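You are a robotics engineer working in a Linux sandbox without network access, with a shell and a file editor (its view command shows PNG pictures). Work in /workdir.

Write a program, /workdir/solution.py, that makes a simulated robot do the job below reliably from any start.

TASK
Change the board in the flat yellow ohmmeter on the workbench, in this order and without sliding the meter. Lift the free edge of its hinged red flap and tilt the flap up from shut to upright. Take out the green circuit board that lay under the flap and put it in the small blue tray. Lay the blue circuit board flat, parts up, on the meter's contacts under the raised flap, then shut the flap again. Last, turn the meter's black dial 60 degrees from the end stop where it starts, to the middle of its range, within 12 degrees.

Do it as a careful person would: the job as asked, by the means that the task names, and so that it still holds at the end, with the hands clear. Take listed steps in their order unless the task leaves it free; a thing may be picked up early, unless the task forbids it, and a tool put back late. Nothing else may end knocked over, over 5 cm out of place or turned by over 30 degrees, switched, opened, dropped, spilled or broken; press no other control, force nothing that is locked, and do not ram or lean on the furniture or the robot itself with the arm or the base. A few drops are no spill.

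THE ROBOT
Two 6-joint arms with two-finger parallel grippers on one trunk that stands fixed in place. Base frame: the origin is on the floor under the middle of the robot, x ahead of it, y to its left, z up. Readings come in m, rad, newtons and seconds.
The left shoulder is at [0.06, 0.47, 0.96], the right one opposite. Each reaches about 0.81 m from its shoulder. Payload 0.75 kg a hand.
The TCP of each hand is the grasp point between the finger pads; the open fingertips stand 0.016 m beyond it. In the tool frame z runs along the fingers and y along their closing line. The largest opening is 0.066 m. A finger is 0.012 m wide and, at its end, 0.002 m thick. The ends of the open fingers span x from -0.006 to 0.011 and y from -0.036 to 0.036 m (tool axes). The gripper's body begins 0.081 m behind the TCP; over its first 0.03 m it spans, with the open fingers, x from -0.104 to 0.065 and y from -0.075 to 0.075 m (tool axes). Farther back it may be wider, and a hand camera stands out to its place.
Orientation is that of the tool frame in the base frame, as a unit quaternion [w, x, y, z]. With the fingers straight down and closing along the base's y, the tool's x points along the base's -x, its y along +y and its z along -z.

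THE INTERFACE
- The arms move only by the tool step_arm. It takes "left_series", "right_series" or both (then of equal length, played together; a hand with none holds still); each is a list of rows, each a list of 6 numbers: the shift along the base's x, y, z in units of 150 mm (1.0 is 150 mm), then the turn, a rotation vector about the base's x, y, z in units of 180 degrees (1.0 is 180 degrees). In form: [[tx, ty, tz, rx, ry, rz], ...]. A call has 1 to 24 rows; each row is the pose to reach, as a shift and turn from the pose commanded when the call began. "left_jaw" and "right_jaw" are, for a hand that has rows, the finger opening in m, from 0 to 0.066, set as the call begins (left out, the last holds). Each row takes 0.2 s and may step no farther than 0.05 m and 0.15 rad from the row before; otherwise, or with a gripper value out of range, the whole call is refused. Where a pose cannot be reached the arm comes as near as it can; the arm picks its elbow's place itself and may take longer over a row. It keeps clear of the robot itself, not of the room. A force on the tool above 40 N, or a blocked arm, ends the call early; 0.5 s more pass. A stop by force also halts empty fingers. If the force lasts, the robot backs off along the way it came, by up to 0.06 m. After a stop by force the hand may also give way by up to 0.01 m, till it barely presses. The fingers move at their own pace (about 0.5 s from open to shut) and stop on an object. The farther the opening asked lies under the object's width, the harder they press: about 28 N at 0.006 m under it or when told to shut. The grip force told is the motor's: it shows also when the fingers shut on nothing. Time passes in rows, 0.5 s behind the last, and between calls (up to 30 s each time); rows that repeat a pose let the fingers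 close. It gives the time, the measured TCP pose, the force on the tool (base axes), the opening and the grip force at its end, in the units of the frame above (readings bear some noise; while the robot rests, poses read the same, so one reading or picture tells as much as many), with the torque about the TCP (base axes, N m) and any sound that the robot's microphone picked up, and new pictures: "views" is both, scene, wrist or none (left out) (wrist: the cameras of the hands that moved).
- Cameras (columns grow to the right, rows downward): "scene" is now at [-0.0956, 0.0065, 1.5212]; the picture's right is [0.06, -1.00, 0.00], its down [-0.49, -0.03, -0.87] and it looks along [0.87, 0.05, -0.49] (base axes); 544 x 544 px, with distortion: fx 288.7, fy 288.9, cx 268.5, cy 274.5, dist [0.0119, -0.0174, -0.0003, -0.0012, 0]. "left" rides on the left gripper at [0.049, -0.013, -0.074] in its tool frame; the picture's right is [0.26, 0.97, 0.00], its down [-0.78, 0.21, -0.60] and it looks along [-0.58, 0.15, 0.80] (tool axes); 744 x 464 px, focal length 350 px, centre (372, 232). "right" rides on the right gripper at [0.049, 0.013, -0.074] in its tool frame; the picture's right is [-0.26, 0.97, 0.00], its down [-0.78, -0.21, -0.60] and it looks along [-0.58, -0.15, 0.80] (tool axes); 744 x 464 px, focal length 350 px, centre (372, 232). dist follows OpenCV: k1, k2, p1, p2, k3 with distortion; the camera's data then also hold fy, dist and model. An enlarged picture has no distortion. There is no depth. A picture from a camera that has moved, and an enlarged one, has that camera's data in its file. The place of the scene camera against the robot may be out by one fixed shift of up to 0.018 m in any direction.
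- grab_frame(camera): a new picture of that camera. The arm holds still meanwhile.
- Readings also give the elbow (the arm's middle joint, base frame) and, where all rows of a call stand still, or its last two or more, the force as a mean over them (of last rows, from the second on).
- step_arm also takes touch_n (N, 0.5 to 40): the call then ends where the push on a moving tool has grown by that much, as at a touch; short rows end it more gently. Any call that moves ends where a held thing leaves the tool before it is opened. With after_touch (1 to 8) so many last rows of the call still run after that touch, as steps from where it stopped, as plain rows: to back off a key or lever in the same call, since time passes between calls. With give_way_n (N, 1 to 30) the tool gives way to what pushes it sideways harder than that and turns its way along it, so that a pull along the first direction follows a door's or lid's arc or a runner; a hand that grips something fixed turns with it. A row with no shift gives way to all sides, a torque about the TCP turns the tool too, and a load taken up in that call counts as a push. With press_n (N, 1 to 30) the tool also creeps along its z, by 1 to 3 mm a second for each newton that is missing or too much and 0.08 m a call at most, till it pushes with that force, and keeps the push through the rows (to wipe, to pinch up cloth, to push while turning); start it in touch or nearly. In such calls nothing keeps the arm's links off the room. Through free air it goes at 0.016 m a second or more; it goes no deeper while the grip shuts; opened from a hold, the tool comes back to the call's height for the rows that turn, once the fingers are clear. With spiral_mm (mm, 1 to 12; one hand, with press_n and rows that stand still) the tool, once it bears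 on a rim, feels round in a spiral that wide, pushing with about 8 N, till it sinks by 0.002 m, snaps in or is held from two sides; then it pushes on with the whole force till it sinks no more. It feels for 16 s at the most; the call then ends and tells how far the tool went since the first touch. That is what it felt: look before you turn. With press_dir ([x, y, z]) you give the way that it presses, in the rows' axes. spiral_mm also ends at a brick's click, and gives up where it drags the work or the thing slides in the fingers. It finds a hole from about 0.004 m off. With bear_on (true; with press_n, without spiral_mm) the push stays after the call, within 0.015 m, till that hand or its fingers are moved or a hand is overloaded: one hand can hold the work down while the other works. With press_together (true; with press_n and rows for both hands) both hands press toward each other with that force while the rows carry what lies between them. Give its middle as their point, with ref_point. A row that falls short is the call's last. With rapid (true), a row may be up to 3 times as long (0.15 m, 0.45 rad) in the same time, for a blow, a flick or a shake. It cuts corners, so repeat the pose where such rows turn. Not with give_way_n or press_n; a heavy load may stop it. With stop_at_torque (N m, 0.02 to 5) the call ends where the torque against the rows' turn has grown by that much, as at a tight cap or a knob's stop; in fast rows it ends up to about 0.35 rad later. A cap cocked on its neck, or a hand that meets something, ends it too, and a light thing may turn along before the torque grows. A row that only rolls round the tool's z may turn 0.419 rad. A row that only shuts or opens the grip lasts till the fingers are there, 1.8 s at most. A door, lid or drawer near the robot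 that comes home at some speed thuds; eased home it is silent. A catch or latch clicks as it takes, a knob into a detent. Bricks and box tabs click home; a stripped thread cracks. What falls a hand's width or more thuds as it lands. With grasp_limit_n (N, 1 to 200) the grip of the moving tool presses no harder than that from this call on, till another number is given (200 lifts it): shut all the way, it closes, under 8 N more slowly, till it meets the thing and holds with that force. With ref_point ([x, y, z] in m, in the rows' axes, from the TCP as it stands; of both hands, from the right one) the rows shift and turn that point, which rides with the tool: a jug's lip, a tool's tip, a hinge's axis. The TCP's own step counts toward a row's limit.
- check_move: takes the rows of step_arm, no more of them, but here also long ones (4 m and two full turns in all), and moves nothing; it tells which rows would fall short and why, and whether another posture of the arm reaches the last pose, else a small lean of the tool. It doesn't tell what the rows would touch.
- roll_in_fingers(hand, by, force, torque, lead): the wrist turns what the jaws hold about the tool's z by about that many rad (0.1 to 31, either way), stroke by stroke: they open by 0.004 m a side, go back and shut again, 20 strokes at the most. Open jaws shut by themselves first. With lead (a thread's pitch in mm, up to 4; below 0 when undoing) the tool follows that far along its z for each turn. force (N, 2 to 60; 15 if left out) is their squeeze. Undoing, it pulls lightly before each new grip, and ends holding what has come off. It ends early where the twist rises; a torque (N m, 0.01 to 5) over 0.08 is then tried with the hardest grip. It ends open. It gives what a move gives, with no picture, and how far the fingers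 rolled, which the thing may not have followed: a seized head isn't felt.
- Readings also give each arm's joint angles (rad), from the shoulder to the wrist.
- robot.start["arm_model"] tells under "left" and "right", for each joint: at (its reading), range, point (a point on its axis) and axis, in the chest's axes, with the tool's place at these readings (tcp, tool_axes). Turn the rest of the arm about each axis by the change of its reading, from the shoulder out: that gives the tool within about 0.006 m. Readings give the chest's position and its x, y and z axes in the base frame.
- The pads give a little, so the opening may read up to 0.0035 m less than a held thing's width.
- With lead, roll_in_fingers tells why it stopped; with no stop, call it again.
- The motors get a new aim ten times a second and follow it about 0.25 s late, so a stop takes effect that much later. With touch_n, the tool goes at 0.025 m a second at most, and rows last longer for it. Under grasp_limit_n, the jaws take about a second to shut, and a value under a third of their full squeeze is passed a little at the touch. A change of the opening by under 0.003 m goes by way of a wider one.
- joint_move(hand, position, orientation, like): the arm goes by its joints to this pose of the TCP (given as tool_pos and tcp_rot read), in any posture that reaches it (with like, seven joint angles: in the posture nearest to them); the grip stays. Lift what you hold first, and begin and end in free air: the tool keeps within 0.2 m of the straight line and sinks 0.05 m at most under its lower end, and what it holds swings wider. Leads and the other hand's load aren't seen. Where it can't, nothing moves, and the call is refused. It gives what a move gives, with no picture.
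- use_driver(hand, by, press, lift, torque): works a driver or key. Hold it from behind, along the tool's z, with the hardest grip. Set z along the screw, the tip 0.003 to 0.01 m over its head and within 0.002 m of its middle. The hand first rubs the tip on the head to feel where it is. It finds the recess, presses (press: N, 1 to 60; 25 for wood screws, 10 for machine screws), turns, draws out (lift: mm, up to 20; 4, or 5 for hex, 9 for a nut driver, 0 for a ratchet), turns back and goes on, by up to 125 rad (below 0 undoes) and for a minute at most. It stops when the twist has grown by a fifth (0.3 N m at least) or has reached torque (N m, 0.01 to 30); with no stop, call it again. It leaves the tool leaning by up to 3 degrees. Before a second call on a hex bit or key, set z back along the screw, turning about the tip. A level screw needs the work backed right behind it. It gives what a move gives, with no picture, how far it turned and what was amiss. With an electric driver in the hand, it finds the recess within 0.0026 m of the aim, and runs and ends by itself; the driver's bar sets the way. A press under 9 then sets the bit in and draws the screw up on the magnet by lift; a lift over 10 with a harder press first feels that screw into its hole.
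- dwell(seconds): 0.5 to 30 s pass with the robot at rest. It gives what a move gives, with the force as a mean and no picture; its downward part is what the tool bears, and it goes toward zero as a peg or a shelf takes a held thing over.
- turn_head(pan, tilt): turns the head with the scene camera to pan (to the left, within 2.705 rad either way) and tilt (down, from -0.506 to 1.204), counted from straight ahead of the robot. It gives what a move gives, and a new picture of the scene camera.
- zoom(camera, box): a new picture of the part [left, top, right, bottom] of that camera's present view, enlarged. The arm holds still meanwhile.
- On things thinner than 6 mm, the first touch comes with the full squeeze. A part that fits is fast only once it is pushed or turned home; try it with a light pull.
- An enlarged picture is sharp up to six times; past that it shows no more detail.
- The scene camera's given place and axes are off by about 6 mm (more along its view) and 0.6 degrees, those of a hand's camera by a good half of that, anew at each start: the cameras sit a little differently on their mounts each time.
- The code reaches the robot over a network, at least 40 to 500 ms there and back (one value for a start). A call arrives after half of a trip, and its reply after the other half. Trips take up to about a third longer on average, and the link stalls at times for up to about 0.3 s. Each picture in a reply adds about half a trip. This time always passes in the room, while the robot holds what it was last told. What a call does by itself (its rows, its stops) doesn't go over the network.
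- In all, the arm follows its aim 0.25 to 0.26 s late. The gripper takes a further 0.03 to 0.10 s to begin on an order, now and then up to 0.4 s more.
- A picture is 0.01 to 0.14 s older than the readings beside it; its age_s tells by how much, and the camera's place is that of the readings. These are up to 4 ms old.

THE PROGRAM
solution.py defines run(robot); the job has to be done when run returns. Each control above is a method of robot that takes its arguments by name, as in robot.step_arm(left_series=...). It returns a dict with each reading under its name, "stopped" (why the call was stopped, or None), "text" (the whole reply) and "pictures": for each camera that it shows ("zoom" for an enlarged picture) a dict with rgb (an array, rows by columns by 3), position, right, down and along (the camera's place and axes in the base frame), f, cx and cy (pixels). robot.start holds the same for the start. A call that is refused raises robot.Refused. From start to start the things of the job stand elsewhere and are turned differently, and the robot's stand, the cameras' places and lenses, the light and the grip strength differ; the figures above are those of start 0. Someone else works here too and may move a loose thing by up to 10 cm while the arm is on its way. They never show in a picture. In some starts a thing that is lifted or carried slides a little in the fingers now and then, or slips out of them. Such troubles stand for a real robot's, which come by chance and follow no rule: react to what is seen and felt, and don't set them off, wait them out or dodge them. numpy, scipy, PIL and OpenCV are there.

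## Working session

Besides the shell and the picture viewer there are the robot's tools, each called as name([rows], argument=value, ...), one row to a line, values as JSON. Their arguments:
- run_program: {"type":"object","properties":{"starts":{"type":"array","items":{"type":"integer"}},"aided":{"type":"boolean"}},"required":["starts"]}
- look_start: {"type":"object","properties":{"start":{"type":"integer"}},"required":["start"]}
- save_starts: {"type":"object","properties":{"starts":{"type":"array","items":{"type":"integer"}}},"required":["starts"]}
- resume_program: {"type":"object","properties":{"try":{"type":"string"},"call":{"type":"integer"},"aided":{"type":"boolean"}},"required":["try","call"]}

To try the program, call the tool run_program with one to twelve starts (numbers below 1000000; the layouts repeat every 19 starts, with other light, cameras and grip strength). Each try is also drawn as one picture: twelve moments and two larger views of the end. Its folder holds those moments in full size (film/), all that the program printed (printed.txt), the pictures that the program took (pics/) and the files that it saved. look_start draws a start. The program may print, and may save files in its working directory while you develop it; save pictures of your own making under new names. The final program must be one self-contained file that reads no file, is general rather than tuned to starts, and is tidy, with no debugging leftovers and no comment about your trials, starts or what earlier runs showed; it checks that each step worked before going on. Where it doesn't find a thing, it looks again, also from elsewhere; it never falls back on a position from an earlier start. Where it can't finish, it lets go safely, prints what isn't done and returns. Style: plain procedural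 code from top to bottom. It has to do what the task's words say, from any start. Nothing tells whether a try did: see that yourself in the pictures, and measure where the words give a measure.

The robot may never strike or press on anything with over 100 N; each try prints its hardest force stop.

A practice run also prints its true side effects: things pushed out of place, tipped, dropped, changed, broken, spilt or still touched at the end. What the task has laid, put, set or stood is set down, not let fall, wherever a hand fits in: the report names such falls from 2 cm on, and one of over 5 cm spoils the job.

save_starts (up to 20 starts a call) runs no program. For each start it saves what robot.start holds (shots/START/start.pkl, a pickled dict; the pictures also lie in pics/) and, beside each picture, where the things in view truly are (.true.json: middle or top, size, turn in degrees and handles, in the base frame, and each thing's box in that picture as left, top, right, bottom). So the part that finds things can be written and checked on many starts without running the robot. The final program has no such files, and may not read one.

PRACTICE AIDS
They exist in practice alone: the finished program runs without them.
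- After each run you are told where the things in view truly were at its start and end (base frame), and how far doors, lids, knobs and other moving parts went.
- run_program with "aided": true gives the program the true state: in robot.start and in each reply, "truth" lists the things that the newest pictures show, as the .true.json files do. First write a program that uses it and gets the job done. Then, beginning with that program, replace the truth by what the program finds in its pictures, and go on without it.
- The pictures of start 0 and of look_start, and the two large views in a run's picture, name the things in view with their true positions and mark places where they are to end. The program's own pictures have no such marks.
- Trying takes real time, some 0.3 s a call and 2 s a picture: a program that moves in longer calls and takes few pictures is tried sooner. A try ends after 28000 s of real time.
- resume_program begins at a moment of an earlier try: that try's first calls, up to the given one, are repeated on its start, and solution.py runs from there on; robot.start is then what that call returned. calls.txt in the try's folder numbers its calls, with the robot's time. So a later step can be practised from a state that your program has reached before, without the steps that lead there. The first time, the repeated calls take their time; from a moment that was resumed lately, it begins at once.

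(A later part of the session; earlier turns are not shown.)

```bash
cd /workdir && sed -n 620,1230p solution.py
```

```text
def match(name, view):
    """Fit a thing, or the camera's own fingers, where expected: the share that fits, and what is to be learnt."""
    T, jacobian, prior = expectation(name, view)
    if name in HANDS:
        share, step, information = full_fit(view, view['inside'], pieces_of(name)[:4], [], T, prior)
    else:
        share, step, information = full_fit(view, view['free'], pieces_of(name), bystanders(name, view), T, prior)
    surprise = np.sqrt(step @ inv(prior) @ step)
    back_to_front = name in BOARDS and chip_contrast(view, T @ small_pose(step)) < -0.4
    return 0.0 if surprise > 7 or back_to_front else share, (jacobian, prior, step, information)


def sight(name, view, needed=FAIR_FIT):
    """Whether a thing shows where expected. If it does, the picture improves what is known."""
    share, lesson = match(name, view)
    if share >= needed:
        correct(*lesson)
    return share >= needed


def mostly_in(view, name):
    corners = apply(inv(locate(view['camera'])) @ locate(name), SHAPES[name][0]['points'])
    return sample(view['inside'], project(view, corners)).mean() > 0.6


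def discover(name, view, parent, guesses, spread, needed=GOOD_FIT):
    """Try a thing at each of these poses. If it fits near one, it is known to be there from then on."""
    remembered = dict(world['parent']), dict(world['pose']), world['covariance'].copy()
    tries = []
    for guess in guesses:
        attach(name, parent, guess, spread)
        T, _, prior = expectation(name, view)
        fit = (view, view['free'], pieces_of(name), bystanders(name, view), T, prior)
        tries.append((*rough_fit(*fit, 6 + 0.012 * view['f'] / T[2, 3]), guess, fit))
    tries.sort(key=lambda entry: -entry[0])
    fits = [(*fine_fit(*fit, step)[:2], guess) for _, step, guess, fit in tries[:4 + len(tries) // 20]]
    share, step, guess = max(fits, key=lambda entry: entry[0])
    if parent == 'bench':
        contrast = chip_contrast(view, inv(locate(view['camera'])) @ guess @ small_pose(step)) if name in BOARDS else 1
        guess = guess @ pose(rot_z(step[2] + np.pi * (contrast < 0)), (step[3], step[4], 0))
        share *= abs(contrast) > 0.2
        spread = spread + ANYWHERE
    attach(name, parent, guess, spread)
    if share >= needed and (parent in HANDS or mostly_in(view, name)) and sight(name, view, needed):
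        return True
    world['parent'], world['pose'], world['covariance'] = remembered
    return False


def beyond_edge(name, place):
    """How far a place lies outside the edge of the meter or the tray, seen from above; below zero inside it."""
    if not known(name):
        return np.inf
    outside = np.abs(apply(inv(locate(name)), place)[:2]) - HALF_SIZE[name]
    return norm(np.maximum(outside, 0)) + min(outside.max(), 0)


def support_level(place):
    """How high over the bench a board would lie flat at this place."""
    if beyond_edge('meter', place) < 0:
        return PAD[2]
    return TRAY_FLOOR[2] if beyond_edge('tray', place) < 0 else 0.0


def by_an_edge(place):
    """Whether a board with its middle at this place would have to rest on an edge."""
    return 0 < beyond_edge('meter', place) < 0.015 or abs(beyond_edge('tray', place)) < 0.015


def key_point(name):
    """The middle of the patch of colour by which a thing is told, in its own frame."""
    if name == 'meter':
        return apply(flap_pose(world['flap']), (-0.053, 0, 0.002))
    return (0.012 if name == 'tray' else 0.002) * UP


def could_lie_at(name, place):
    """Whether a thing can be at this place: near the meter, within reach, and not mistaken for another blue thing."""
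    if known('meter') and (np.abs(apply(inv(locate('meter')), place)[:2] - (0.04, 0)) > (0.19, 0.48)).any():
        return False
    if name == 'tray' and known(name) and norm(place - locate(name)[:3, 3]) > 0.16:
        return False
    if name == 'blue' and support_level(place) == TRAY_FLOOR[2]:
        return False
    return min(norm(place - SHOULDER[hand]) for hand in HANDS) < 0.9


def blob_places(name, view, rise=0.0):
    """Where a thing's key point would be for each patch of its colour, the largest patch first."""
    mask = view['maps'][KEY_COLOUR[name]] * view['free'] > (0.9 if name == 'meter' else 0.5)
    _, _, stats, centres = cv2.connectedComponentsWithStats(mask.astype(np.uint8))
    camera = locate(view['camera'])
    places = []
    for i in 1 + np.argsort(-stats[1:, cv2.CC_STAT_AREA]):
        ray = camera[:3, :3] @ np.r_[(centres[i] + 0.5 - (view['cx'], view['cy'])) / view['f'], 1]
        height = locate('bench')[2, 3] + key_point(name)[2] + rise - camera[2, 3]
        for level in (PAD[2], TRAY_FLOOR[2], 0.0) if name in BOARDS else (0.0,):
            depth = (height + level) / min(ray[2], -1e-3)
            place = camera[:3, 3] + depth * ray
            if support_level(place) == level:
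                break
        area = stats[i, cv2.CC_STAT_AREA] * (depth / view['f']) ** 2
        if 3e-4 < area < 0.016 and could_lie_at(name, place):
            places.append(place)
    return places


def settle(name, view):
    """One picture tells little of a leaning board's distance, so slide it along the line of sight till it rests."""
    T, boxes = locate(name), obstacles(skip=(name,))
    ray = T[:3, 3] - locate(view['camera'])[:3, 3]
    shifts = np.outer(np.arange(-0.04, 0.041, 0.002), ray / norm(ray))
    shift = min(shifts, key=lambda shift: np.hypot(gap(apply(T, BOARD_POINTS) + shift, boxes), norm(shift) / 15))
    world['pose'][name] = inv(locate('bench')) @ shifted(T, shift)


def spot(name, view, thorough=False):
    """Find a thing anywhere in a picture; if thorough, also a board that leans or a thing that is partly hidden."""
    leaning = thorough and name in BOARDS
    variants = [np.eye(4)]
    if leaning:
        variants += [small_pose(np.r_[rad(lean) * axis, 0, 0, 0])
                     for axis in np.eye(3)[:2] for lean in (-40, -20, 20, 40)]
    elif thorough:
        variants = [pose(position=(x, y, 0)) for x in (-0.02, 0, 0.02) for y in (-0.02, 0, 0.02)]
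    for place in blob_places(name, view, 0.015 * leaning)[:3 if thorough else 5]:
        if name in BOARDS and not leaning and by_an_edge(place):
            continue
        guesses = [pose(rot_z(yaw), place - rot_z(yaw) @ key_point(name)) @ variant
                   for yaw in rad(np.arange(0, 180 if name == 'tray' else 360, 20)) for variant in variants]
        raised = name in BOARDS and support_level(place) > 0
        if discover(name, view, 'bench', guesses, LEANING if leaning else PROPPED if raised else LYING):
            if leaning:
                settle(name, view)
            return True
    return False


# ---------------------------------------------------------------- reach and clearance

MACHINE_ZONES = ((0.135, 0.05), (0.155, 0.1), (0.185, 1.0))


def other_hand(hand):
    return HANDS[1 - HANDS.index(hand)]


def strain(hand, *poses):
    """How awkward the worst of these tool poses is for an arm; inf if one is out of its reach."""
    worst = 0.0
    for T in poses:
        T = shifted(T, -world['pose'][hand + ' base'][:3, 3])
        reach = norm(wrist_offset(hand, T))
        q = joints_for(hand, T) if reach < WRIST_REACH else None
        if q is None or (q < JOINT_LOW).any() or (q > JOINT_HIGH).any():
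            return np.inf
        overreach = max(0, (reach - world['easy reach'][hand]) / 0.007)
        worst = max(worst, max(0, (reach - 0.57) / 0.02) ** 2 + overreach ** 2 + max(0, (0.45 - q[4]) / 0.2) ** 2)
    return worst


def obstacles(skip=()):
    """The bench and the things on it as boxes, but for the named things and pieces."""
    boxes = [(inv(locate('bench')), np.array([-9, -9, -1.0]), np.array([9, 9, 0.0]))] if 'bench' not in skip else []
    for name in THINGS:
        if name in skip or not known(name):
            continue
        T = locate(name)
        groups = [(T, TRAY_WALLS if name == 'tray' else SHAPES[name])]
        if name == 'meter':
            groups.append((T @ flap_pose(world['flap']), FLAP_SHAPE))
        boxes += [(inv(frame), piece['points'].min(0), piece['points'].max(0))
                  for frame, pieces in groups for piece in pieces if piece['name'] not in skip]
    return boxes


def machine_zones():
    """Boxes round the machines at the back of the bench, from their distances behind the meter and their heights."""
    if not known('meter'):
        return []
    return [(inv(locate('meter')), np.array([back, -9, -1]), np.array([9, 9, top])) for back, top in MACHINE_ZONES]


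def gap(points, boxes):
    """The least distance from points in the base frame to the boxes; below zero inside one."""
    least = np.inf
    for back, low, high in boxes:
        local = back[:3, :3] @ points.T + back[:3, 3:]
        outside = np.maximum(low[:, None] - local, local - high[:, None])
        distance = norm(np.maximum(outside, 0), axis=0) + np.minimum(np.maximum.reduce(outside), 0)
        least = min(least, distance.min())
    return least


def hand_gap(T, opening, boxes):
    return gap(apply(T, hand_points(round(opening / MM))), boxes)


def clutter_cost(T):
    """A cost for a hand's body coming low over the small things on the bench, or in among the machines."""
    body = np.vstack([piece['points'] for piece in hand_shape(0)[4:]])
    height = apply(inv(locate('bench')) @ T, body)[:, 2].min()
    return 2 * room_cost(height, 0.02, 0.008) + 40 * max(0, 0.01 - hand_gap(T, 0.022, machine_zones()))


def gap_between_hands(T, opening, other_T, other_opening):
    points = apply(inv(other_T) @ T, hand_points(round(opening / MM)))
    return min((piece['planes'][:, :3] @ points.T + piece['planes'][:, 3:]).max(0).min()
               for piece in hand_shape(round(other_opening / MM)))


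def room_cost(room, wanted, least):
    """No cost with the wanted room, a growing one with less, and inf under the least."""
    return np.inf if room < least else 3 * max(0, (wanted - room) / (wanted - least)) ** 2


def cheapest(options, enough=40):
    """The best of (quick cost, function for a further cost, choice), as (cost, choice); else (inf, None)."""
    best = (np.inf, None)
    for cost, further, choice in sorted(options, key=lambda option: option[0]):
        if cost >= best[0] or enough == 0:
            break
        cost += further()
        enough -= cost < np.inf
        if cost < best[0]:
            best = (cost, choice)
    return best


# ---------------------------------------------------------------- moving the arms

def load_of(hand):
    return next((name for name in BOARDS if known(name) and world['parent'][name] == hand), None)


def readings_for(hand, T):
    return joints_for(hand, inv(locate(hand + ' base')) @ T) - world['joint error'][hand]


def lag(hand, q):
    """How far each joint's command has to lead its reading, while the angle falls and while it rises."""
    radius = norm(wrist_offset(hand, tool_pose(hand, q))[:2])
    falling = [-0.0027, -0.0135 - 0.0715 * radius, -0.016, -0.003, -0.0035, -0.003]
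    rising = [0.0027, -0.006, -0.0005, 0.003, 0.0025, 0.003]
    return np.array([falling, rising])


def jump(hand, q):
    """Go to these joint readings by the robot's own joint move, which also fixes the commanded pose anew."""
    command = q + lag(hand, q).mean(0)
    T = tool_pose(hand, command)
    x, y, z, w = Rotation.from_matrix(T[:3, :3]).as_quat().tolist()
    note(world['robot'].joint_move(hand=hand, position=T[:3, 3].tolist(), orientation=[w, x, y, z],
                                   like=np.insert(command * JOINT_SIGN[hand], 2, 0).tolist()))
    world['command'][hand] = command


def play(hand, commands, opening=None, **options):
    """Send joint commands as rows. Raises InterruptedError if the arm is stopped or falls short."""
    rows = []
    for a, b in zip([world['command'][hand]] + commands, commands):
        step = pose_step(inv(tool_pose(hand, a)) @ tool_pose(hand, b))
        count = int(max(norm(step[3:]) / 0.045, norm(step[:3]) / 0.135)) + 1
        rows += [a + (b - a) * i / count for i in range(1, count + 1)]
    if opening is not None:
        options[hand + '_jaw'] = opening
    for first in range(0, len(rows), 24):
        origin = tool_pose(hand, world['command'][hand])
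        targets = [tool_pose(hand, q) for q in rows[first:first + 24]]
        options[hand + '_series'] = [
            np.r_[(T[:3, 3] - origin[:3, 3]) / 0.15, pose_step(T @ inv(origin))[:3] / np.pi].tolist() for T in targets]
        reply = note(world['robot'].step_arm(**options))
        world['command'][hand] = rows[first:first + 24][-1]
        if reply['stopped'] or 'out of reach' in reply['text']:
            if 'force' in reply['text'].split('\n')[0] and norm(wrist_offset(hand, locate(hand))) > 0.57:
                world['easy reach'][hand] -= 0.007
            jump(hand, joint_readings(hand))
            raise InterruptedError(hand)


def follow(hand, path, opening=None):
    """Lead an arm through joint readings, allowing for the friction of its joints."""
    q = joint_readings(hand)
    lead = world['command'][hand] - q
    commands = []
    for target in path:
        falling, rising = lag(hand, target)
        lead = np.clip(lead + (rising - falling) * (target - q) / 0.002, falling, rising)
        commands.append(target + lead)
        q = target
    play(hand, commands + commands[-1:], opening)


def glide(hand, *poses, stride=0.012, opening=None):
    """Move the tool along straight legs through these true poses, one stride in each row."""
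    path = between([locate(hand), *poses], stride, 4 * stride)
    follow(hand, [readings_for(hand, T) for T in path], opening)


def close_in(hand, T, start, tolerance=0.0028):
    """Glide to a pose, and give the distance by which it is missed in the end.

    Friction spoils small corrections, so after a miss go back to the start and come again, aiming off.
    """
    aim = T
    for misses in range(3):
        if misses:
            glide(hand, start)
        glide(hand, aim, stride=0.005)
        miss = locate(hand)[:3, 3] - T[:3, 3]
        if norm(miss) < tolerance:
            break
        aim = shifted(aim, -0.7 * np.clip(miss, -0.004, 0.004))
    return norm(miss)


def set_opening(hand, opening):
    """Move only the fingers, and give the opening that they come to."""
    play(hand, [world['command'][hand]] * 4, opening)
    return world['reply'][hand + '_opening']


def swing_path(hand, poses):
    """Joint readings along legs that are straight in the joints."""
    marks = [joint_readings(hand)] + [readings_for(hand, T) for T in poses]
    path = []
    for a, b in zip(marks, marks[1:]):
        distance = norm(tool_pose(hand, a)[:3, 3] - tool_pose(hand, b)[:3, 3])
        count = int(max(distance / 0.028, np.abs(b - a).max() / 0.1)) + 1
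        path += [a + (b - a) * i / count for i in range(1, count + 1)]
    return path


def travel(hand, goal, opening=WIDE_OPEN):
    """Take an empty hand to a pose in free air, by the shortest way that keeps clear."""
    start = locate(hand)
    boxes, zones, other = obstacles(), machine_zones(), other_hand(hand)
    other_pose = locate(other)

    def room(T):
        between_hands = gap_between_hands(T, opening, other_pose, opening_mm(other) * MM)
        return np.array([min(hand_gap(T, opening, boxes), between_hands), hand_gap(T, opening, zones)])

    def drawn_in(T, rise, pull):
        outward = np.r_[wrist_offset(hand, T)[:2], 0]
        return shifted(T, rise * UP - pull * outward / norm(outward))

    wanted = np.minimum(0.025, np.minimum(room(start), room(goal)) - 0.003)
    best = (np.inf, None)
    detours = sorted(itertools.product((0.03, 0.06, 0.1, 0.15, 0.2), (0.02, 0.06, 0.1, 0.16)), key=sum)
    for rise, pull in [(0, 0)] + detours:
        stations = [T for T in (drawn_in(start, rise, pull), drawn_in(goal, rise, pull)) if strain(hand, T) < np.inf]
        path = swing_path(hand, stations * (rise > 0) + [goal])
        base = locate(hand + ' base')
        least = np.min([room(base @ tool_pose(hand, q + world['joint error'][hand])) for q in path], axis=0)
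        if least[0] >= min(wanted[0], 0.003):
            best = min(best, ((wanted - least).max(), path), key=lambda entry: entry[0])
        if best[0] <= 0:
            break
    if best[1] is None:
        raise RuntimeError(f'the {hand} hand finds no clear way')
    follow(hand, best[1], opening)


def plan_carry(hand, start, goal):
    """The stations on a held board's way between two tool poses: as low as the things allow, if need be round them."""
    points = np.vstack([hand_points(opening_mm(hand)), apply(world['pose'][load_of(hand)], BOARD_POINTS)])
    boxes = obstacles(skip=(load_of(hand),))
    back, side = locate('meter')[:3, :2].T
    off_flap = side * np.sign((start[:3, 3] - apply(locate('meter'), HINGE)) @ side)

    def room(*poses):
        return min(gap(apply(T, points), boxes) for T in [poses[0]] + between(poses, 0.008, 0.1))

    def further(stations):
        cost = strain(hand, *between([start, *stations], 0.012, 0.1)[1:])
        if cost == np.inf or any(room(end, station) < min(0.005, room(end) - 0.002)
                                 for end, station in ((start, stations[0]), (goal, stations[-1]))):
            return np.inf
        return cost / 4 + room_cost(room(*stations), 0.016, 0.004)

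    options = []
    for rise, pull, swerve in itertools.product(
            (0, 0.008, 0.016, 0.03, 0.05, 0.08, 0.12, 0.16), (0, 0.015, 0.03, 0.05), (0, 0.035, 0.07)):
        height = max(start[2, 3], goal[2, 3]) + rise
        first, last = [shifted(T, (height - T[2, 3]) * UP - pull * back) for T in (start, goal)]
        first = shifted(first, swerve * off_flap)
        behind = (first[:3, 3] - last[:3, 3]) @ back
        ways = [(0, [first, last])]
        if abs(behind) > 0.03:
            corner = (first if behind > 0 else last)[:3, 3] - abs(behind) * back
            step = pose_step(inv(first) @ last)
            ways += [(0.3, [first, pose((first @ small_pose(share * step))[:3, :3], corner), last])
                     for share in (0, 0.5, 1)]
        options += [(40 * rise + 30 * (pull + swerve) + cost, functools.partial(further, way), way)
                    for cost, way in ways]
    return cheapest(options)[1]


def rest_pose(hand):
    """Folded near its shoulder, out of the head's view of the work."""
    outward = 1 if hand == 'left' else -1
    facing = bearing(locate('head')[:3, 2])
    waist = facing + 0.15 * outward if outward * facing < 0.5 else facing - 1.3 * outward
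    return tool_pose(hand, np.array([np.clip(waist, -0.6, 0.6), -0.55, 1.9, 0, 1.6, 0]))


def withdraw(hand):
    if load_of(hand) is None and norm(locate(hand)[:3, 3] - rest_pose(hand)[:3, 3]) > 0.05:
        travel(hand, rest_pose(hand))


def hold_aside(hand, place, distance):
    """Whether a held board could be taken along the bench to this distance from a place, toward the hand's own side."""
    T = locate(hand)
    along = locate('meter')[:3, 1] * (1 if hand == 'left' else -1)
    rise = max(0, locate('bench')[2, 3] + 0.07 - T[2, 3])
    goal = shifted(T, ((place - T[:3, 3]) @ along + distance) * along + rise * UP)
    stations = plan_carry(hand, T, goal)
    if stations is not None:
        glide(hand, *stations, stride=0.015)
    return stations is not None


def get_clear(hand, ways_tried=0):
    """After a stop: lift a held board a little, or let go and draw the fingers back, or else in or up."""
    T, name = locate(hand), load_of(hand)
    if name is not None and opening_mm(hand) >= 3:
        ways = [0.01 * UP, -0.015 * T[:3, 2], np.zeros(3)]
    else:
        if name is not None:
            world['lost'].add(name)
            attach(name, 'bench', locate(name), LEANING)
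        set_opening(hand, min(WIDE_OPEN, opening_mm(hand) * MM + 0.012))
        outward = np.r_[wrist_offset(hand, T)[:2], 0]
        ways = [-0.04 * T[:3, 2], -0.04 * outward / norm(outward), 0.03 * UP]
    glide(hand, shifted(T, ways[ways_tried]), stride=0.008)


def attempt(action, *arguments):
    """Do an action. If an arm is stopped in it, get that arm clear; the caller then sees how things stand."""
    for ways_tried in range(4):
        try:
            return action(*arguments)
        except InterruptedError as stop:
            action, arguments = get_clear, (stop.args[0], ways_tried)
    raise RuntimeError(f'the {arguments[0]} arm is stuck')


# ---------------------------------------------------------------- looking

def scene_view(place=None):
    """A picture of the scene camera, enlarged round a place if one is given."""
    if place is None:
        return prepare(world['robot'].grab_frame(camera='scene')['pictures']['scene'], 'scene')
    lens = world['scene lens']
    seen = apply(inv(locate('scene camera')), place)
    half = max(0.16 * lens['f'] / seen[2], 45)
    x, y = np.clip(project(lens, seen), half, np.array(lens['rgb'].shape[1::-1]) - half).tolist()
    reply = world['robot'].zoom(camera='scene', box=[x - half, y - half, x + half, y + half])
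    return prepare(reply['pictures']['zoom'], 'scene')


def hand_view(hand):
    """A picture of a hand's camera. Open fingers in it show how the camera sits on the hand."""
    play(hand, [world['command'][hand]], views='wrist')
    picture = world['reply']['pictures'][hand]
    if opening_mm(hand) > 60:
        sight(hand, prepare(picture, hand), GOOD_FIT)
    return prepare(picture, hand)


def look(hand, *names):
    """Whether these things show where expected, to the hand or the head, and the hand is sure of its place."""
    view = hand_view(hand)
    for name in names:
        loosen(name, NUDGED * (name != 'meter' and world['parent'][name] not in HANDS))
    if 'meter' not in names:
        sight('meter', view, GOOD_FIT)
    hidden = [name for name in names if not sight(name, view)]
    seen = all(sight(name, scene_view(locate(name)[:3, 3])) for name in hidden)
    return seen and doubt(hand, names[0]) < 0.014


def face(pan, tilt):
    picture = note(world['robot'].turn_head(pan=float(pan), tilt=float(tilt)))['pictures']['scene']
    world['pose']['head'] = camera_pose(picture)
    world['scene lens'] = picture
    loosen('scene camera', (0.003,) * 3 + (0.004,) * 3)


def viewing_pose(hand, place, azimuth):
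    """A tool pose from which the hand's camera sees a place from a good way off; None if there is none."""
    boxes = obstacles() + machine_zones()
    options = []
    for tilt, turn, distance in itertools.product(rad([15, 25, 35]), rad([0, -20, 20]), (0.2, 0.25, 0.3)):
        axes = pointing(azimuth + turn, tilt)
        mount = world['pose'][hand + ' camera']
        T = pose(axes, place - axes @ apply(mount, distance * np.array([0, -0.35, 0.94])))
        options.append((strain(hand, T) + abs(turn) + 2 * tilt + 5 * distance,
                        lambda T=T: room_cost(hand_gap(T, WIDE_OPEN, boxes), 0.05, 0.025), T))
    return cheapest(options)[1]


def get_bearings(hand):
    """Let a hand's camera see the meter from afar, which tells the arm's errors before it comes near anything."""
    place = locate('meter')[:3, 3]
    for turn in rad([0, 30, -30]):
        T = viewing_pose(hand, place, bearing(place - SHOULDER[hand]) + turn)
        if T is not None:
            withdraw(other_hand(hand))
            travel(hand, T)
            if sight('meter', hand_view(hand), GOOD_FIT):
                return


def views_of(place):
    """Pictures of a place, the cheapest first: from the head, then with the arms aside, then from the free hands."""
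    yield scene_view(place)
    for hand in HANDS:
        withdraw(hand)
    yield scene_view(place)
    for hand, distance in itertools.product(HANDS, (0.18, -0.18)):
        if load_of(hand) is not None and hold_aside(hand, place, distance):
            yield scene_view(place)
    for turn in rad([0, 30, -30]):
        for hand in sorted(HANDS, key=lambda hand: norm(place - SHOULDER[hand])):
            T = viewing_pose(hand, place, bearing(place - SHOULDER[hand]) + turn)
            if T is not None and load_of(hand) is None:
                withdraw(other_hand(hand))
                travel(hand, T)
                yield hand_view(hand)


def find(name):
    """Search the bench for a thing: round where it was last, then wherever its colour shows, then from the hands."""
    places = [locate(name)[:3, 3]] if known(name) else []
    if places and spot(name, scene_view(places[0])):
        return
    for hand in HANDS:
        withdraw(hand)
    middle = locate('meter')[:3, 3] if known('meter') else apply(locate('head'), [0, 0, 0.9])
    blobs = sorted(blob_places(name, scene_view()), key=lambda place: norm(place - middle))
    views = []
    for place in places + blobs[:8]:
        views.append(scene_view(place))
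        if spot(name, views[-1]):
            return
    if any(spot(name, view, thorough=True) for view in views[:2]):
        return
    if not any(load_of(hand) for hand in HANDS):
        places += [middle + side * locate('meter' if known('meter') else None)[:3, 1] for side in (0.2, -0.2, 0)]
    for place in places:
        for view in itertools.islice(views_of(place), 1, 5):
            if spot(name, view) or spot(name, view, thorough=True):
                return
            if name not in BOARDS and known(name) and sight(name, view):
                return
    raise RuntimeError(f'the {NOUN[name]} cannot be found')


def find_lost():
    """Find the things that were not where expected, after making sure of the meter, by which they are sought."""
    if world['lost'] - {'tray'}:
        world['lost'].add('meter')
        if any(sight('meter', view) for view in itertools.islice(views_of(locate('meter')[:3, 3]), 2)):
            world['lost'].discard('meter')
    for name in THINGS:
        if name in world['lost']:
            find(name)
            world['lost'].discard(name)


def flap_angle_in(view):
    """The angle at which the flap shows in a picture of the meter; None if its free edge is hidden."""
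    T = inv(locate(view['camera'])) @ locate('meter')
    others = SHAPES['meter'] + bystanders('meter', view)

    def fit(angle):
        pieces = [moved_part(piece, flap_pose(angle)) for piece in FLAP_SHAPE]
        points, normals, colours = outline(view, pieces, others, T, 4)
        if len(points) < 30:
            return 0.0, angle, 0.0
        pixels = project(view, apply(T, points))
        miss, found = nearest_edges(view, view['free'], pixels, normals, colours, 5)
        fits = found * np.exp(-0.5 * (miss / 2) ** 2)
        on_free_edge = norm((points - HINGE)[:, ::2], axis=1) > 0.1
        return fits.sum() / (sample(view['free'], pixels).sum() + 10), angle, fits[on_free_edge].sum()

    rough = max(map(fit, rad(np.arange(0, 103, 3))))[1]
    share, angle, edge_points = max(map(fit, rough + rad(np.arange(-2, 2.1, 0.5))))
    return angle if share > 0.55 and edge_points > 3 else None


def dial_angle_in(view):
    """Where the white mark on the knob points in the meter's frame; None if it does not show."""
    T = inv(locate(view['camera'])) @ locate('meter')
    angles = rad(np.arange(-180, 180, 2))
    spokes = np.c_[np.cos(angles), np.sin(angles), 0 * angles][:, None] * np.linspace(0.005, 0.011, 7)[:, None]
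    pixels = project(view, apply(T, spokes + np.r_[KNOB[:2], MARK_HEIGHT]))
    light = sample(view['smooth'][..., 1].copy(), pixels).mean(1)
    bright = np.maximum(light - (light.max() + np.median(light)) / 2, 0)
    pointer = bright @ np.exp(1j * angles) / (bright.sum() + 1e-9)
    if sample(view['free'], pixels).min() < 0.5 or light.max() < 1.6 * np.median(light) + 10 or abs(pointer) < 0.95:
        return None
    return np.angle(pointer)


def measure(what, angle_in):
    loosen('meter', NUDGED / 3)
```

```bash
cd /workdir && sed -n 1230,1820p solution.py
```

```text
    loosen('meter', NUDGED / 3)
    for view in views_of(apply(locate('meter'), HINGE / 2)):
        seen = sight('meter', view)
        if not seen:
            loosen('meter', 3 * NUDGED)
            seen = sight('meter', view) or spot('meter', view)
        angle = angle_in(view) if seen else None
        if angle is not None:
            return angle
    raise RuntimeError(f'the {what} cannot be seen')


def measure_flap():
    world['flap shut'] = False
    angle = measure('flap', flap_angle_in)
    world['flap shut'] = angle < SHUT
    world['flap'] = 0.0 if world['flap shut'] else angle
    return world['flap']


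def measure_dial():
    """The mark's angle, with the hands drawn back, since a glint on a finger looks much like the mark."""
    for hand in HANDS:
        attempt(withdraw, hand)
    return measure('dial', dial_angle_in)


# ---------------------------------------------------------------- the flap
# It is led loosely between the fingers, not gripped, so that nothing tugs at the meter.

FORK_RADIUS = 0.072
FORK_DEPTH = 0.017
FORK_OPENING = 0.024


def fork_pose(angle, azimuth, tilt, flip):
    """A tool pose that reaches in from the side with a finger on each face of the flap."""
    flap = flap_pose(angle)
    along = pointing(azimuth, tilt)[:, 2]
    closing = flap[:3, 2] - (flap[:3, 2] @ along) * along
    closing *= flip / norm(closing)
    axes = np.c_[np.cross(closing, along), closing, along]
    middle = apply(flap, [-FORK_RADIUS, np.sign(along[1]) * (FORK_DEPTH / 2 - 0.014), 0])
    tip = middle + along * FORK_DEPTH / 2 / abs(along[1])
    return locate('meter') @ pose(axes, tip - axes @ [0.0034, 0, 0.016])


def fork_slack(angle, azimuth, tilt):
    """The angle by which the flap trails the middle of the fork."""
    along = pointing(azimuth, tilt)[:, 2]
    sine = abs(flap_pose(angle)[:3, 2] @ along)
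    return (FORK_OPENING * np.sqrt(1 - sine ** 2) - FORK_DEPTH * sine / abs(along[1]) - 0.006) / 2 / FORK_RADIUS


def plan_fork():
    boxes = obstacles(skip=('flap', 'tab', 'foot'))
    options = []
    for hand, side, azimuth, tilt, flip in itertools.product(
            HANDS, (1, -1), rad(np.arange(50, 91, 5)), rad(np.arange(55, 81, 5)), (1, -1)):
        fork = (side * azimuth, tilt, flip)
        arc = [fork_pose(angle, *fork) for angle in rad(np.linspace(-6, 99, 8))]
        poses = [backed_off(arc[0], 0.05)] + arc + [backed_off(arc[-1], 0.05)]
        cost = strain(hand, *poses)
        if cost < np.inf and np.abs(np.diff([joints_for(hand, T) for T in poses], axis=0)).max() < 0.8:
            cost += room_cost(min(fork_slack(angle, *fork[:2]) for angle in (0, UPRIGHT)), rad(4.5), rad(0.5))
            options.append((cost, lambda poses=poses: room_cost(
                min(hand_gap(T, FORK_OPENING, boxes) for T in poses), 0.016, 0.004), (hand, fork)))
    plan = cheapest(options)[1]
    if plan is None:
        raise RuntimeError('the flap is out of reach')
    return plan


def swing_flap(goal):
    hand, fork = plan_fork()
    start = world['flap']
    withdraw(other_hand(hand))
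    travel(hand, backed_off(fork_pose(start, *fork), 0.06))
    if not look(hand, 'meter'):
        return
    glide(hand, backed_off(fork_pose(start, *fork), 0.04), opening=FORK_OPENING + 0.004 + 0.012 * np.sin(start))
    if not look(hand, 'meter'):
        return
    close_in(hand, backed_off(fork_pose(start, *fork), 0.025), backed_off(fork_pose(start, *fork), 0.04), 0.004)
    glide(hand, fork_pose(start, *fork), stride=0.008)
    end = goal + np.sign(goal - start) * fork_slack(goal, *fork[:2]) - rad(2) * (goal == 0)
    arc = np.linspace(start, end, int(abs(end - start) / rad(5)) + 2)
    glide(hand, *[fork_pose(angle, *fork) for angle in arc], opening=FORK_OPENING)
    world['flap'], world['flap shut'] = goal, False
    glide(hand, fork_pose(goal, *fork), opening=FORK_OPENING + 0.004 + 0.012 * np.sin(goal))
    glide(hand, backed_off(fork_pose(goal, *fork), 0.06))


def set_flap(goal, tolerance):
    for swings in range(6):
        if abs(measure_flap() - goal) <= tolerance:
            return
        if swings < 5:
            attempt(swing_flap, goal)
    raise RuntimeError(f"the flap stays at {np.degrees(world['flap']):.0f} degrees")


# ---------------------------------------------------------------- the boards
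# A board is taken by its capacitor, which can be gripped from any side, or failing that by its chip. Where that arm
# cannot reach the goal, the other hand takes it over by its edges. A grip is a tool pose in the board's frame.

GOAL = {'green': 'tray', 'blue': 'meter'}
TILTS = rad(np.arange(25, 62, 4))
IN_HAND = (0.04, 0.04, 0.06, 0.0015, 0.0015, 0.0015)
GRIP_POINT = np.array([6, 0, 13]) * MM
LAID = (0.01, 0.01, 0.08, 0.003, 0.003, 0.0007)
HANDLES = [(CAPACITOR + 0.002 * UP, rad(np.arange(0, 360, 5))),
           (CHIP, rad(np.add.outer((0, 90, 180, 270), (-10, 0, 10)).ravel())),
           (CHIP, rad(np.add.outer((0, 90, 180, 270), np.arange(15, 76, 6)).ravel()))]
MARGINS = ((0.002, -0.03), (0.002, -0.1), (-0.001, -0.1))


def grip_at(place, azimuth, tilt):
    """The grip that has the fingers' lowest corners on either side of this place on a board."""
    axes = pointing(azimuth, tilt)
    return pose(axes, place - axes @ FINGER_CORNER)


def loose_opening(grip):
    """The opening at which a grip just lets go: of the capacitor, of the chip or of the edges."""
    across = apply(grip, FINGER_CORNER)[1]
    return 0.022 if across > CAPACITOR[1] / 2 else 0.026 if across < CHIP[1] / 2 else 0.056


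def tilt_cost(tilt):
    return ((tilt - rad(33)) / rad(18)) ** 2


def resting_places(name):
    """The poses that a board may be let go in, each with a cost for being askew, off centre or not quite down.

    They come in groups, the lowest first; the higher ones are for a tray too far off for a hand to get down into.
    """
    support = locate(GOAL[name])
    if name == 'blue':
        return [[(0, support @ pose(rot_z(yaw), PAD)) for yaw in rad([-90, 90])]]
    groups = []
    for lifts in ((0, 0.004, 0.008), (0.014,), (0.022,)):
        groups.append([])
        for yaw, shift, lift in itertools.product(rad(np.arange(0, 360, 7.5)), (-0.006, 0, 0.006), lifts):
            board = pose(rot_z(yaw), TRAY_FLOOR) @ pose(position=(shift, 0, lift))
            if (np.abs(apply(board, SHAPES[name][0]['points'])[:, :2]) < HALF_SIZE['tray'] - 0.003).all():
                groups[-1].append((3 * wrap(yaw, np.pi / 2) ** 2 + 50 * abs(shift) + 300 * lift, support @ board))
    return groups


def parking_places(name):
    """Poses on the pad for changing the grip on a board, each with a cost for the turn that is then left to do."""
    period = np.pi if name == 'blue' else 2 * np.pi
    return [(4 * abs(wrap(yaw + np.pi / 2, period)), locate('meter') @ pose(rot_z(yaw), PAD - (0.01, 0, 0)))
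            for yaw in rad(np.arange(0, 360, 10))]


def spare_places(name):
    """Poses for putting a board by, in groups: on the pad, beside the meter, and right under where it is now."""
    here = locate(name)
    grid = itertools.product(rad(np.arange(0, 360, 15)), (0.03, 0.06), (1, -1), np.arange(0.15, 0.36, 0.04))
    spots = [locate('meter') @ pose(rot_z(yaw), (back, side * aside, 0)) for yaw, back, side, aside in grid]
    beside = [(10 * norm((T - here)[:3, 3]), T) for T in spots if support_level(T[:3, 3]) == 0]
    floor = locate('meter')[2, 3] + support_level(here[:3, 3])
    return parking_places(name), beside, [(0, pose(rot_z(bearing(here[:3, 0])), np.r_[here[:2, 3], floor]))]


def plan_laying(name, hand, grip, places):
    """The best of these places to let go of a board in this grip, as (cost, pose). Turning it right round costs."""
    boxes = obstacles(skip=(name, 'bench', 'pad'))
    least_tip_height = 0.0 if loose_opening(grip) > 0.05 else BOARD_THICKNESS
    under = max(0, least_tip_height - apply(grip, FINGER_CORNER)[2]) * UP

    def further(board):
        T = board @ grip
        cost = strain(hand, T, backed_off(T, 0.05), shifted(T, 0.04 * UP))
        if cost == np.inf:
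            return cost
        room = min(hand_gap(T, loose_opening(grip), boxes), gap(apply(board, BOARD_POINTS + 0.004 * UP), boxes))
        return cost + room_cost(room, 0.006, 0.002) + clutter_cost(T)

    wrists = np.array([board for _, board in places]) @ backed_off(grip, HAND_LENGTH)[:, 3]
    near = norm(wrists[:, :3] - SHOULDER[hand], axis=1) < WRIST_REACH + 0.01
    heading = locate(name)[:3, 0]
    places = [(cost + 10 * max(0, -0.4 - heading @ board[:3, 0]), shifted(board, under))
              for cost, board in itertools.compress(places, near)]
    return cheapest([(cost, functools.partial(further, board), board) for cost, board in places])


def edge_grips(name, places, hand):
    """The edge grips in which a hand can take a board to one of these places, with their costs."""
    grips = [(tilt_cost(tilt), grip_at((-0.016 * np.cos(azimuth), 0, -0.0035), azimuth, tilt))
             for azimuth in (0, np.pi) for tilt in TILTS]
    grips = [(cost + plan_laying(name, hand, grip, places)[0], grip) for cost, grip in grips]
    return [(cost, grip) for cost, grip in grips if cost < np.inf]


def plan_meeting(name, giver, grip, grips_for):
    """Where to hold a board for the other hand, low over the bench, as (cost, (board pose, the taker's grip))."""
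    taker = other_hand(giver)
    loose = loose_opening(grip)
    taker_grips = [(cost + room_cost(gap_between_hands(taken, WIDE_OPEN, grip, loose), 0.022, 0.008), taken)
                   for cost, taken in grips_for(taker)]
    taker_grips = sorted((entry for entry in taker_grips if entry[0] < np.inf), key=lambda entry: entry[0])[:2]
    boxes = obstacles(skip=(name,))
    meter = locate('meter')

    def further(board, taken):
        room = gap(apply(board, BOARD_POINTS), boxes)
        room = min(room, hand_gap(board @ grip, loose, boxes)) if room > 0.01 else room
        room = min(room, hand_gap(board @ taken, WIDE_OPEN, boxes)) if room > 0.01 else room
        return room_cost(room, 0.018, 0.01)

    options = []
    headings = rad([40, 50, 60, 70] if taker_grips else [])
    for back, side, lean, heading in itertools.product(
            (-0.03, -0.01), np.arange(-0.06, 0.22, 0.02), rad([0, 12, 24]), headings):
        yaw = heading * (1 if giver == 'right' else -1) - bearing(grip[:3, 2])
        board = pose(rot_y(-lean) @ rot_z(yaw), apply(meter, (back, side, 0.07)))
        giver_cost = strain(giver, board @ grip, backed_off(board @ grip, 0.05))
        for cost, taken in taker_grips if giver_cost < np.inf else []:
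            cost += giver_cost + strain(taker, board @ taken, backed_off(board @ taken, 0.06)) - 20 * back + 2 * lean
            for rise in (-0.03, -0.015, 0, 0.015):
                raised = shifted(board, rise * UP)
                options.append((cost + 30 * rise + 1, functools.partial(further, raised, taken), (raised, taken)))
    return cheapest(options, 8)


def plan_pick(name, margins, handle, onward):
    """The best way to take a board by a handle, as (cost, (hand, grip)); onward gives the cost of what follows.

    The margins are the least gaps that the hand may have to the things and to the machines' zones.
    """
    board, boxes = locate(name), obstacles(skip=(name, 'bench', 'pad'))

    def further(hand, grip):
        T = board @ grip
        cost = room_cost(hand_gap(T, loose_opening(grip), boxes), 0.006, margins[0]) + clutter_cost(T)
        if cost == np.inf or hand_gap(T, loose_opening(grip), machine_zones()) < margins[1]:
            return np.inf
        in_and_out = min(hand_gap(backed_off(T, 0.05), WIDE_OPEN, boxes),
                         hand_gap(shifted(T, 0.05 * UP), loose_opening(grip), boxes))
        return cost + 2 * room_cost(max(in_and_out, 0), 0.012, 0) + onward(hand, grip)[0]

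    options = []
    place, azimuths = handle
    for hand, azimuth, tilt in itertools.product(HANDS, azimuths, TILTS):
        grip = grip_at(place, azimuth, tilt)
        T = board @ grip
        cost = strain(hand, T, backed_off(T, 0.05), shifted(T, 0.03 * UP)) + tilt_cost(tilt)
        options.append((cost, functools.partial(further, hand, grip), (hand, grip)))
    return cheapest(options)


def plan_route(name):
    """The hand and grip that bring a board to its goal: at one go, else by both hands, else via the pad."""
    routes = []
    for places in resting_places(name):
        grips_for = functools.lru_cache(functools.partial(edge_grips, name, places))
        routes.append(functools.partial(plan_laying, name, places=places))
        routes.append(functools.partial(plan_meeting, name, grips_for=grips_for))
    routes.append(functools.partial(plan_laying, name, places=parking_places(name)))
    for margins, handle, onward in itertools.product(MARGINS, HANDLES, routes):
        plan = plan_pick(name, margins, handle, onward)[1]
        if plan is not None:
            return plan
    return None


def take(hand, name, grip):
    attach(name, hand, locate(name), IN_HAND)
    world['level'] = grip[2, :3]
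    world['lost'].discard(name)


def turned_in_hand(board, turn):
    return pose(position=GRIP_POINT) @ small_pose(np.r_[turn, 0, 0, 0]) @ pose(position=-GRIP_POINT) @ board


def grip_of(name):
    """The tool's pose on a held board. A sag does not count, since the board rights itself as it is set down."""
    board = world['pose'][name]
    axis = np.cross(board[:3, 2], world['level'])
    sag = np.arctan2(norm(axis), board[:3, 2] @ world['level'])
    return inv(turned_in_hand(board, axis / (norm(axis) + 1e-9) * sag))


def holds(hand, name):
    """Whether the board is still between the fingers. How it sits there is measured anew."""
    view = hand_view(hand)
    if opening_mm(hand) < 3:
        return False
    loosen(name, IN_HAND)
    sight('meter', view, GOOD_FIT)
    share, lesson = match(name, view)
    if share < GOOD_FIT:
        board = inv(grip_of(name))
        guesses = [locate(hand) @ turned_in_hand(turned_in_hand(board, yaw * world['level']), (0, sag, 0))
                   for yaw in rad(np.arange(-30, 31, 10)) for sag in rad(np.arange(-48, 49, 8))]
        if discover(name, view, hand, guesses, 1.5 * np.array(IN_HAND), max(FAIR_FIT, share + 0.1)):
            return True
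    if share >= FAIR_FIT:
        correct(*lesson)
    else:
        sight(name, scene_view(locate(name)[:3, 3]), GOOD_FIT)
    return True


def sits_firm(hand, name, seat):
    """Whether the board is still held, and has hardly turned from this pose in the hand."""
    return holds(hand, name) and norm(pose_step(inv(seat) @ world['pose'][name])[:3]) < rad(6)


def carry(hand, name, goal):
    """Take a held board to a tool pose, and say whether it sat firm all the way.

    A board that tips in the fingers can drag the tray along, so near the tray go in short legs and look after each.
    """
    stations = plan_carry(hand, locate(hand), goal)
    if stations is None:
        raise RuntimeError(f'the {hand} hand finds no clear way for the board')
    seat, tray = world['pose'][name], obstacles(skip=('bench', 'meter') + BOARDS)
    path = between([locate(hand), *stations, goal], 0.014, 0.056)
    leg, unwatched = [], 0.0
    for last, T in zip([locate(hand)] + path, path):
        leg.append(T)
        if gap(apply(T @ seat, BOARD_POINTS), tray) < 0.035:
            unwatched += norm(((T - last) @ seat)[:2, 3])
        if unwatched > 0.018 or T is path[-1]:
            glide(hand, *leg, stride=0.015)
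            if not sits_firm(hand, name, seat):
                return False
            leg, unwatched = [], 0.0
    return True


def make_room(hand, place):
    if norm(locate(hand)[:3, 3] - place) < 0.2:
        withdraw(hand)


def pick(name, hand, grip):
    world['lost'].add(name)
    withdraw(other_hand(hand))
    travel(hand, backed_off(locate(name) @ grip, 0.05))
    if not look(hand, name):
        return
    glide(hand, backed_off(locate(name) @ grip, 0.015), opening=loose_opening(grip))
    if look(hand, name):
        close_in(hand, locate(name) @ grip, backed_off(locate(name) @ grip, 0.015))
        if 0.003 < set_opening(hand, 0) < 0.019:
            take(hand, name, grip)
            glide(hand, shifted(locate(hand), 0.012 * UP), stride=0.004)
            return
        set_opening(hand, loose_opening(grip))
    glide(hand, backed_off(locate(hand), 0.05))


def hand_over(name, giver, board, taken):
    taker, loose = other_hand(giver), loose_opening(grip_of(name))
    make_room(taker, board[:3, 3])
    if not carry(giver, name, board @ inv(world['pose'][name])):
        return
    travel(taker, backed_off(locate(name) @ taken, 0.06))
    if not sits_firm(giver, name, world['pose'][name]) or not look(taker, name):
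        return
    glide(taker, backed_off(locate(name) @ taken, 0.025), stride=0.008)
    if look(taker, name) and doubt(taker, name) < 0.003:
        close_in(taker, locate(name) @ taken, backed_off(locate(name) @ taken, 0.025))
        if 0.044 < set_opening(taker, 0) < 0.054:
            take(taker, name, taken)
            set_opening(giver, loose)
            glide(giver, backed_off(locate(giver), 0.06), stride=0.008)
            return
        set_opening(taker, WIDE_OPEN)
    glide(taker, backed_off(locate(taker), 0.05))


def lay(name, hand, board, support):
    """Set the held board down at this pose on its support, let go and back away.

    A support that does not show from over it is first sought anew; if it then stays hidden, that find holds.
    """
    local = inv(locate(support)) @ board
    floor = support_level(board[:3, 3])
    sag = -apply(grip_of(name) @ world['pose'][name], BOARD_POINTS)[:, 2].min()
    hover = sag + (0.042 - local[2, 3] if support == 'tray' else 0.02)

    def target(height):
        return shifted(locate(support) @ local @ grip_of(name), height * UP)

    make_room(other_hand(hand), board[:3, 3])
    if not carry(hand, name, target(hover)):
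        return
    if not look(hand, support) and support not in world['sought']:
        world['lost'].add(support)
        world['sought'].add(support)
        return
    world['sought'].discard(support)
    glide(hand, target(hover - 0.005), target(0.007), stride=0.005)
    glide(hand, target(0), stride=0.003)
    set_opening(hand, loose_opening(grip_of(name)))
    attach(name, support, shifted(locate(support) @ local, (floor - local[2, 3]) * UP), LAID)
    world['lost'] |= {support, name}
    raised = shifted(locate(hand), 0.006 * UP)
    glide(hand, raised, backed_off(raised, 0.045), stride=0.006)
    if look(hand, support, name):
        world['lost'] -= {support, name}


def in_place(name, slack=1.0):
    board = inv(locate(GOAL[name])) @ locate(name)
    if name == 'green':
        return (np.abs(apply(board, SHAPES[name][0]['points'])) < (0.055, 0.05, 0.02)).all()
    centred = (np.abs(board[:3, 3] - PAD) < slack * np.array([0.005, 0.005, 0.003])).all()
    return centred and abs(board[0, 0]) < slack * 0.14 and board[2, 2] > 0.995


def put_by(name, hand):
    for places in spare_places(name):
        board = plan_laying(name, hand, grip_of(name), places)[1]
        if board is not None and plan_carry(hand, locate(hand), shifted(board @ grip_of(name), 0.02 * UP)):
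            return lay(name, hand, board, 'meter')
    raise RuntimeError(f'there is no safe place for the {NOUN[name]}')


def pass_on(name, hand):
    """Take a held board to its goal if this hand can; else give it to the other hand, or put it by for a new grip."""
    for places in resting_places(name):
        board = plan_laying(name, hand, grip_of(name), places)[1]
        if board is not None:
            return lay(name, hand, board, GOAL[name])
        meeting = plan_meeting(name, hand, inv(world['pose'][name]), functools.partial(edge_grips, name, places))[1]
        if meeting is not None:
            return hand_over(name, hand, *meeting)
    return put_by(name, hand)


def advance(name):
    """Do what comes next for a board that is not yet in place."""
    hand = world['parent'][name]
    if hand not in HANDS:
        plan = plan_route(name)
        if plan is None:
            world['lost'] |= {name, GOAL[name]}
            raise RuntimeError(f'the {NOUN[name]} is out of reach')
        pick(name, *plan)
    elif holds(hand, name):
        pass_on(name, hand)
    else:
        get_clear(hand)


def move_board(name):
    for turn in range(24):
        attempt(find_lost)
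        if not world['lost'] and world['parent'][name] not in HANDS and in_place(name, 1 + turn / 24):
            return
        attempt(advance, name)
    raise RuntimeError(f'the {NOUN[name]} does not get into place')


# ---------------------------------------------------------------- the dial
# Its mark sweeps from 60 degrees left of the meter's x axis to 60 degrees right of it.

DIAL_MIDDLE = 0.0
KNOB_OPENING = 0.044


def knob_pose(azimuth, tilt):
    axes = pointing(azimuth, tilt)
    return locate('meter') @ pose(axes, KNOB - axes @ [0.0034, 0, 0.007])


def plan_stroke(turn):
    """A grip on the knob for as much of this turn as one stroke can do: (hand, azimuth, tilt, the stroke's turn)."""
    boxes = obstacles(skip=('knob', 'stem', 'body', 'display'))
    options = []
    for hand, azimuth, tilt, strokes in itertools.product(HANDS, rad(np.arange(-180, 180, 5)), TILTS, (1, 2, 3)):
        arc = [knob_pose(azimuth + share * turn / strokes, tilt) for share in np.linspace(0, 1, 4)]
        poses = arc + [backed_off(arc[0], 0.05), backed_off(arc[-1], 0.05)]
        options.append((strain(hand, *poses) + tilt_cost(tilt) / 2 + 2 * strokes, lambda poses=poses: room_cost(
            min(hand_gap(T, KNOB_OPENING, boxes) for T in poses), 0.014, 0.005), (hand, azimuth, tilt, turn / strokes)))
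    plan = cheapest(options)[1]
    if plan is None:
        raise RuntimeError('the dial is out of reach')
    return plan


def stroke_dial(turn):
    """Grip the knob and turn it. Jaws that shut off its middle would slide the meter, so then leave it be."""
    hand, azimuth, tilt, turn = plan_stroke(turn)
    withdraw(other_hand(hand))
    travel(hand, backed_off(knob_pose(azimuth, tilt), 0.05))
    if not look(hand, 'meter'):
        return
    glide(hand, backed_off(knob_pose(azimuth, tilt), 0.02), opening=KNOB_OPENING)
    if not look(hand, 'meter'):
        return
    grip = knob_pose(azimuth, tilt)
    if close_in(hand, grip, backed_off(grip, 0.02), 0.002) < 0.0035 and 0.022 < set_opening(hand, 0) < 0.032:
        seat = pose(position=(inv(grip) @ locate(hand))[:3, 3] * [1, 0, 1])
        arc = azimuth + np.linspace(0, turn, int(abs(turn) / rad(3)) + 2)[1:]
        glide(hand, *[knob_pose(angle, tilt) @ seat for angle in arc], stride=0.015)
    set_opening(hand, KNOB_OPENING)
    glide(hand, backed_off(locate(hand), 0.05), stride=0.01)


def set_dial(goal):
    for strokes in range(9):
        turn = wrap(goal - measure_dial())
        if abs(turn) < rad(6.5 if strokes < 5 else 9):
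            return
        if strokes < 8:
            attempt(stroke_dial, turn)
    raise RuntimeError(f'the dial stays {abs(np.degrees(turn)):.0f} degrees off')


# ---------------------------------------------------------------- the job

def survey():
    face(world['robot'].start['head pan, tilt'][0], 0.75)
    for hand in HANDS:
        jump(hand, readings_for(hand, rest_pose(hand)))
    find('meter')
    to_meter = locate('meter')[:3, 3] - locate('head')[:3, 3]
    face(bearing(to_meter), np.arctan2(-to_meter[2], norm(to_meter[:2])))
    attach('green', 'meter', locate('meter') @ pose(rot_z(-np.pi / 2), PAD), (0.004, 0.004, 0.05, 0.003, 0.003, 0.0003))
    world['lost'] |= {'tray', 'blue'}
    attempt(find_lost)
    for hand in HANDS:
        attempt(get_bearings, hand)


def check_all():
    """Draw both hands back and look the finished work over."""
    if abs(wrap(measure_dial() - DIAL_MIDDLE)) > rad(10):
        raise RuntimeError('the dial is off the middle')
    if measure_flap() > rad(4):
        raise RuntimeError('the flap is not shut')
    for name in ('tray',) + BOARDS:
        loosen(name, NUDGED)
        if not sight(name, scene_view(locate(name)[:3, 3])):
            find(name)
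        if name in BOARDS and not in_place(name, 2):
            raise RuntimeError(f'the {NOUN[name]} is out of its place')


def let_go(hand):
    """Set down what a hand still holds in a safe place, and draw the hand back."""
    for _ in range(4):
        name = load_of(hand)
        if name is not None and holds(hand, name):
            put_by(name, hand)
    if load_of(hand) is not None or opening_mm(hand) < 60:
        get_clear(hand)
    withdraw(hand)


def succeeds(step):
    """Do a step of the job. If it fails in any way, say why, let go and draw the hands back."""
    try:
        step()
        return True
    except Exception as trouble:
        print(f'Trouble: {trouble}.')
    for hand in HANDS:
        try:
            attempt(let_go, hand)
        except Exception as trouble:
            print(f'The {hand} hand could not be drawn back: {trouble}.')
    return False


def run(robot):
    steps = [('find the things', survey),
             ('raise the flap', lambda: set_flap(UPRIGHT, rad(9))),
             ('put the green board in the tray', lambda: move_board('green')),
             ('lay the blue board on the contacts', lambda: move_board('blue')),
             ('shut the flap', lambda: set_flap(0.0, SHUT)),
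             ('turn the dial', lambda: set_dial(DIAL_MIDDLE)),
             ('confirm the result', check_all)]
    begin(robot)
    for number, (_, step) in enumerate(steps):
        if not any(succeeds(step) for _ in range(3)):
            print(f"Not done: {', '.join(words for words, _ in steps[number:])}.")
            return
    print('The board is changed and the dial is set.')
```

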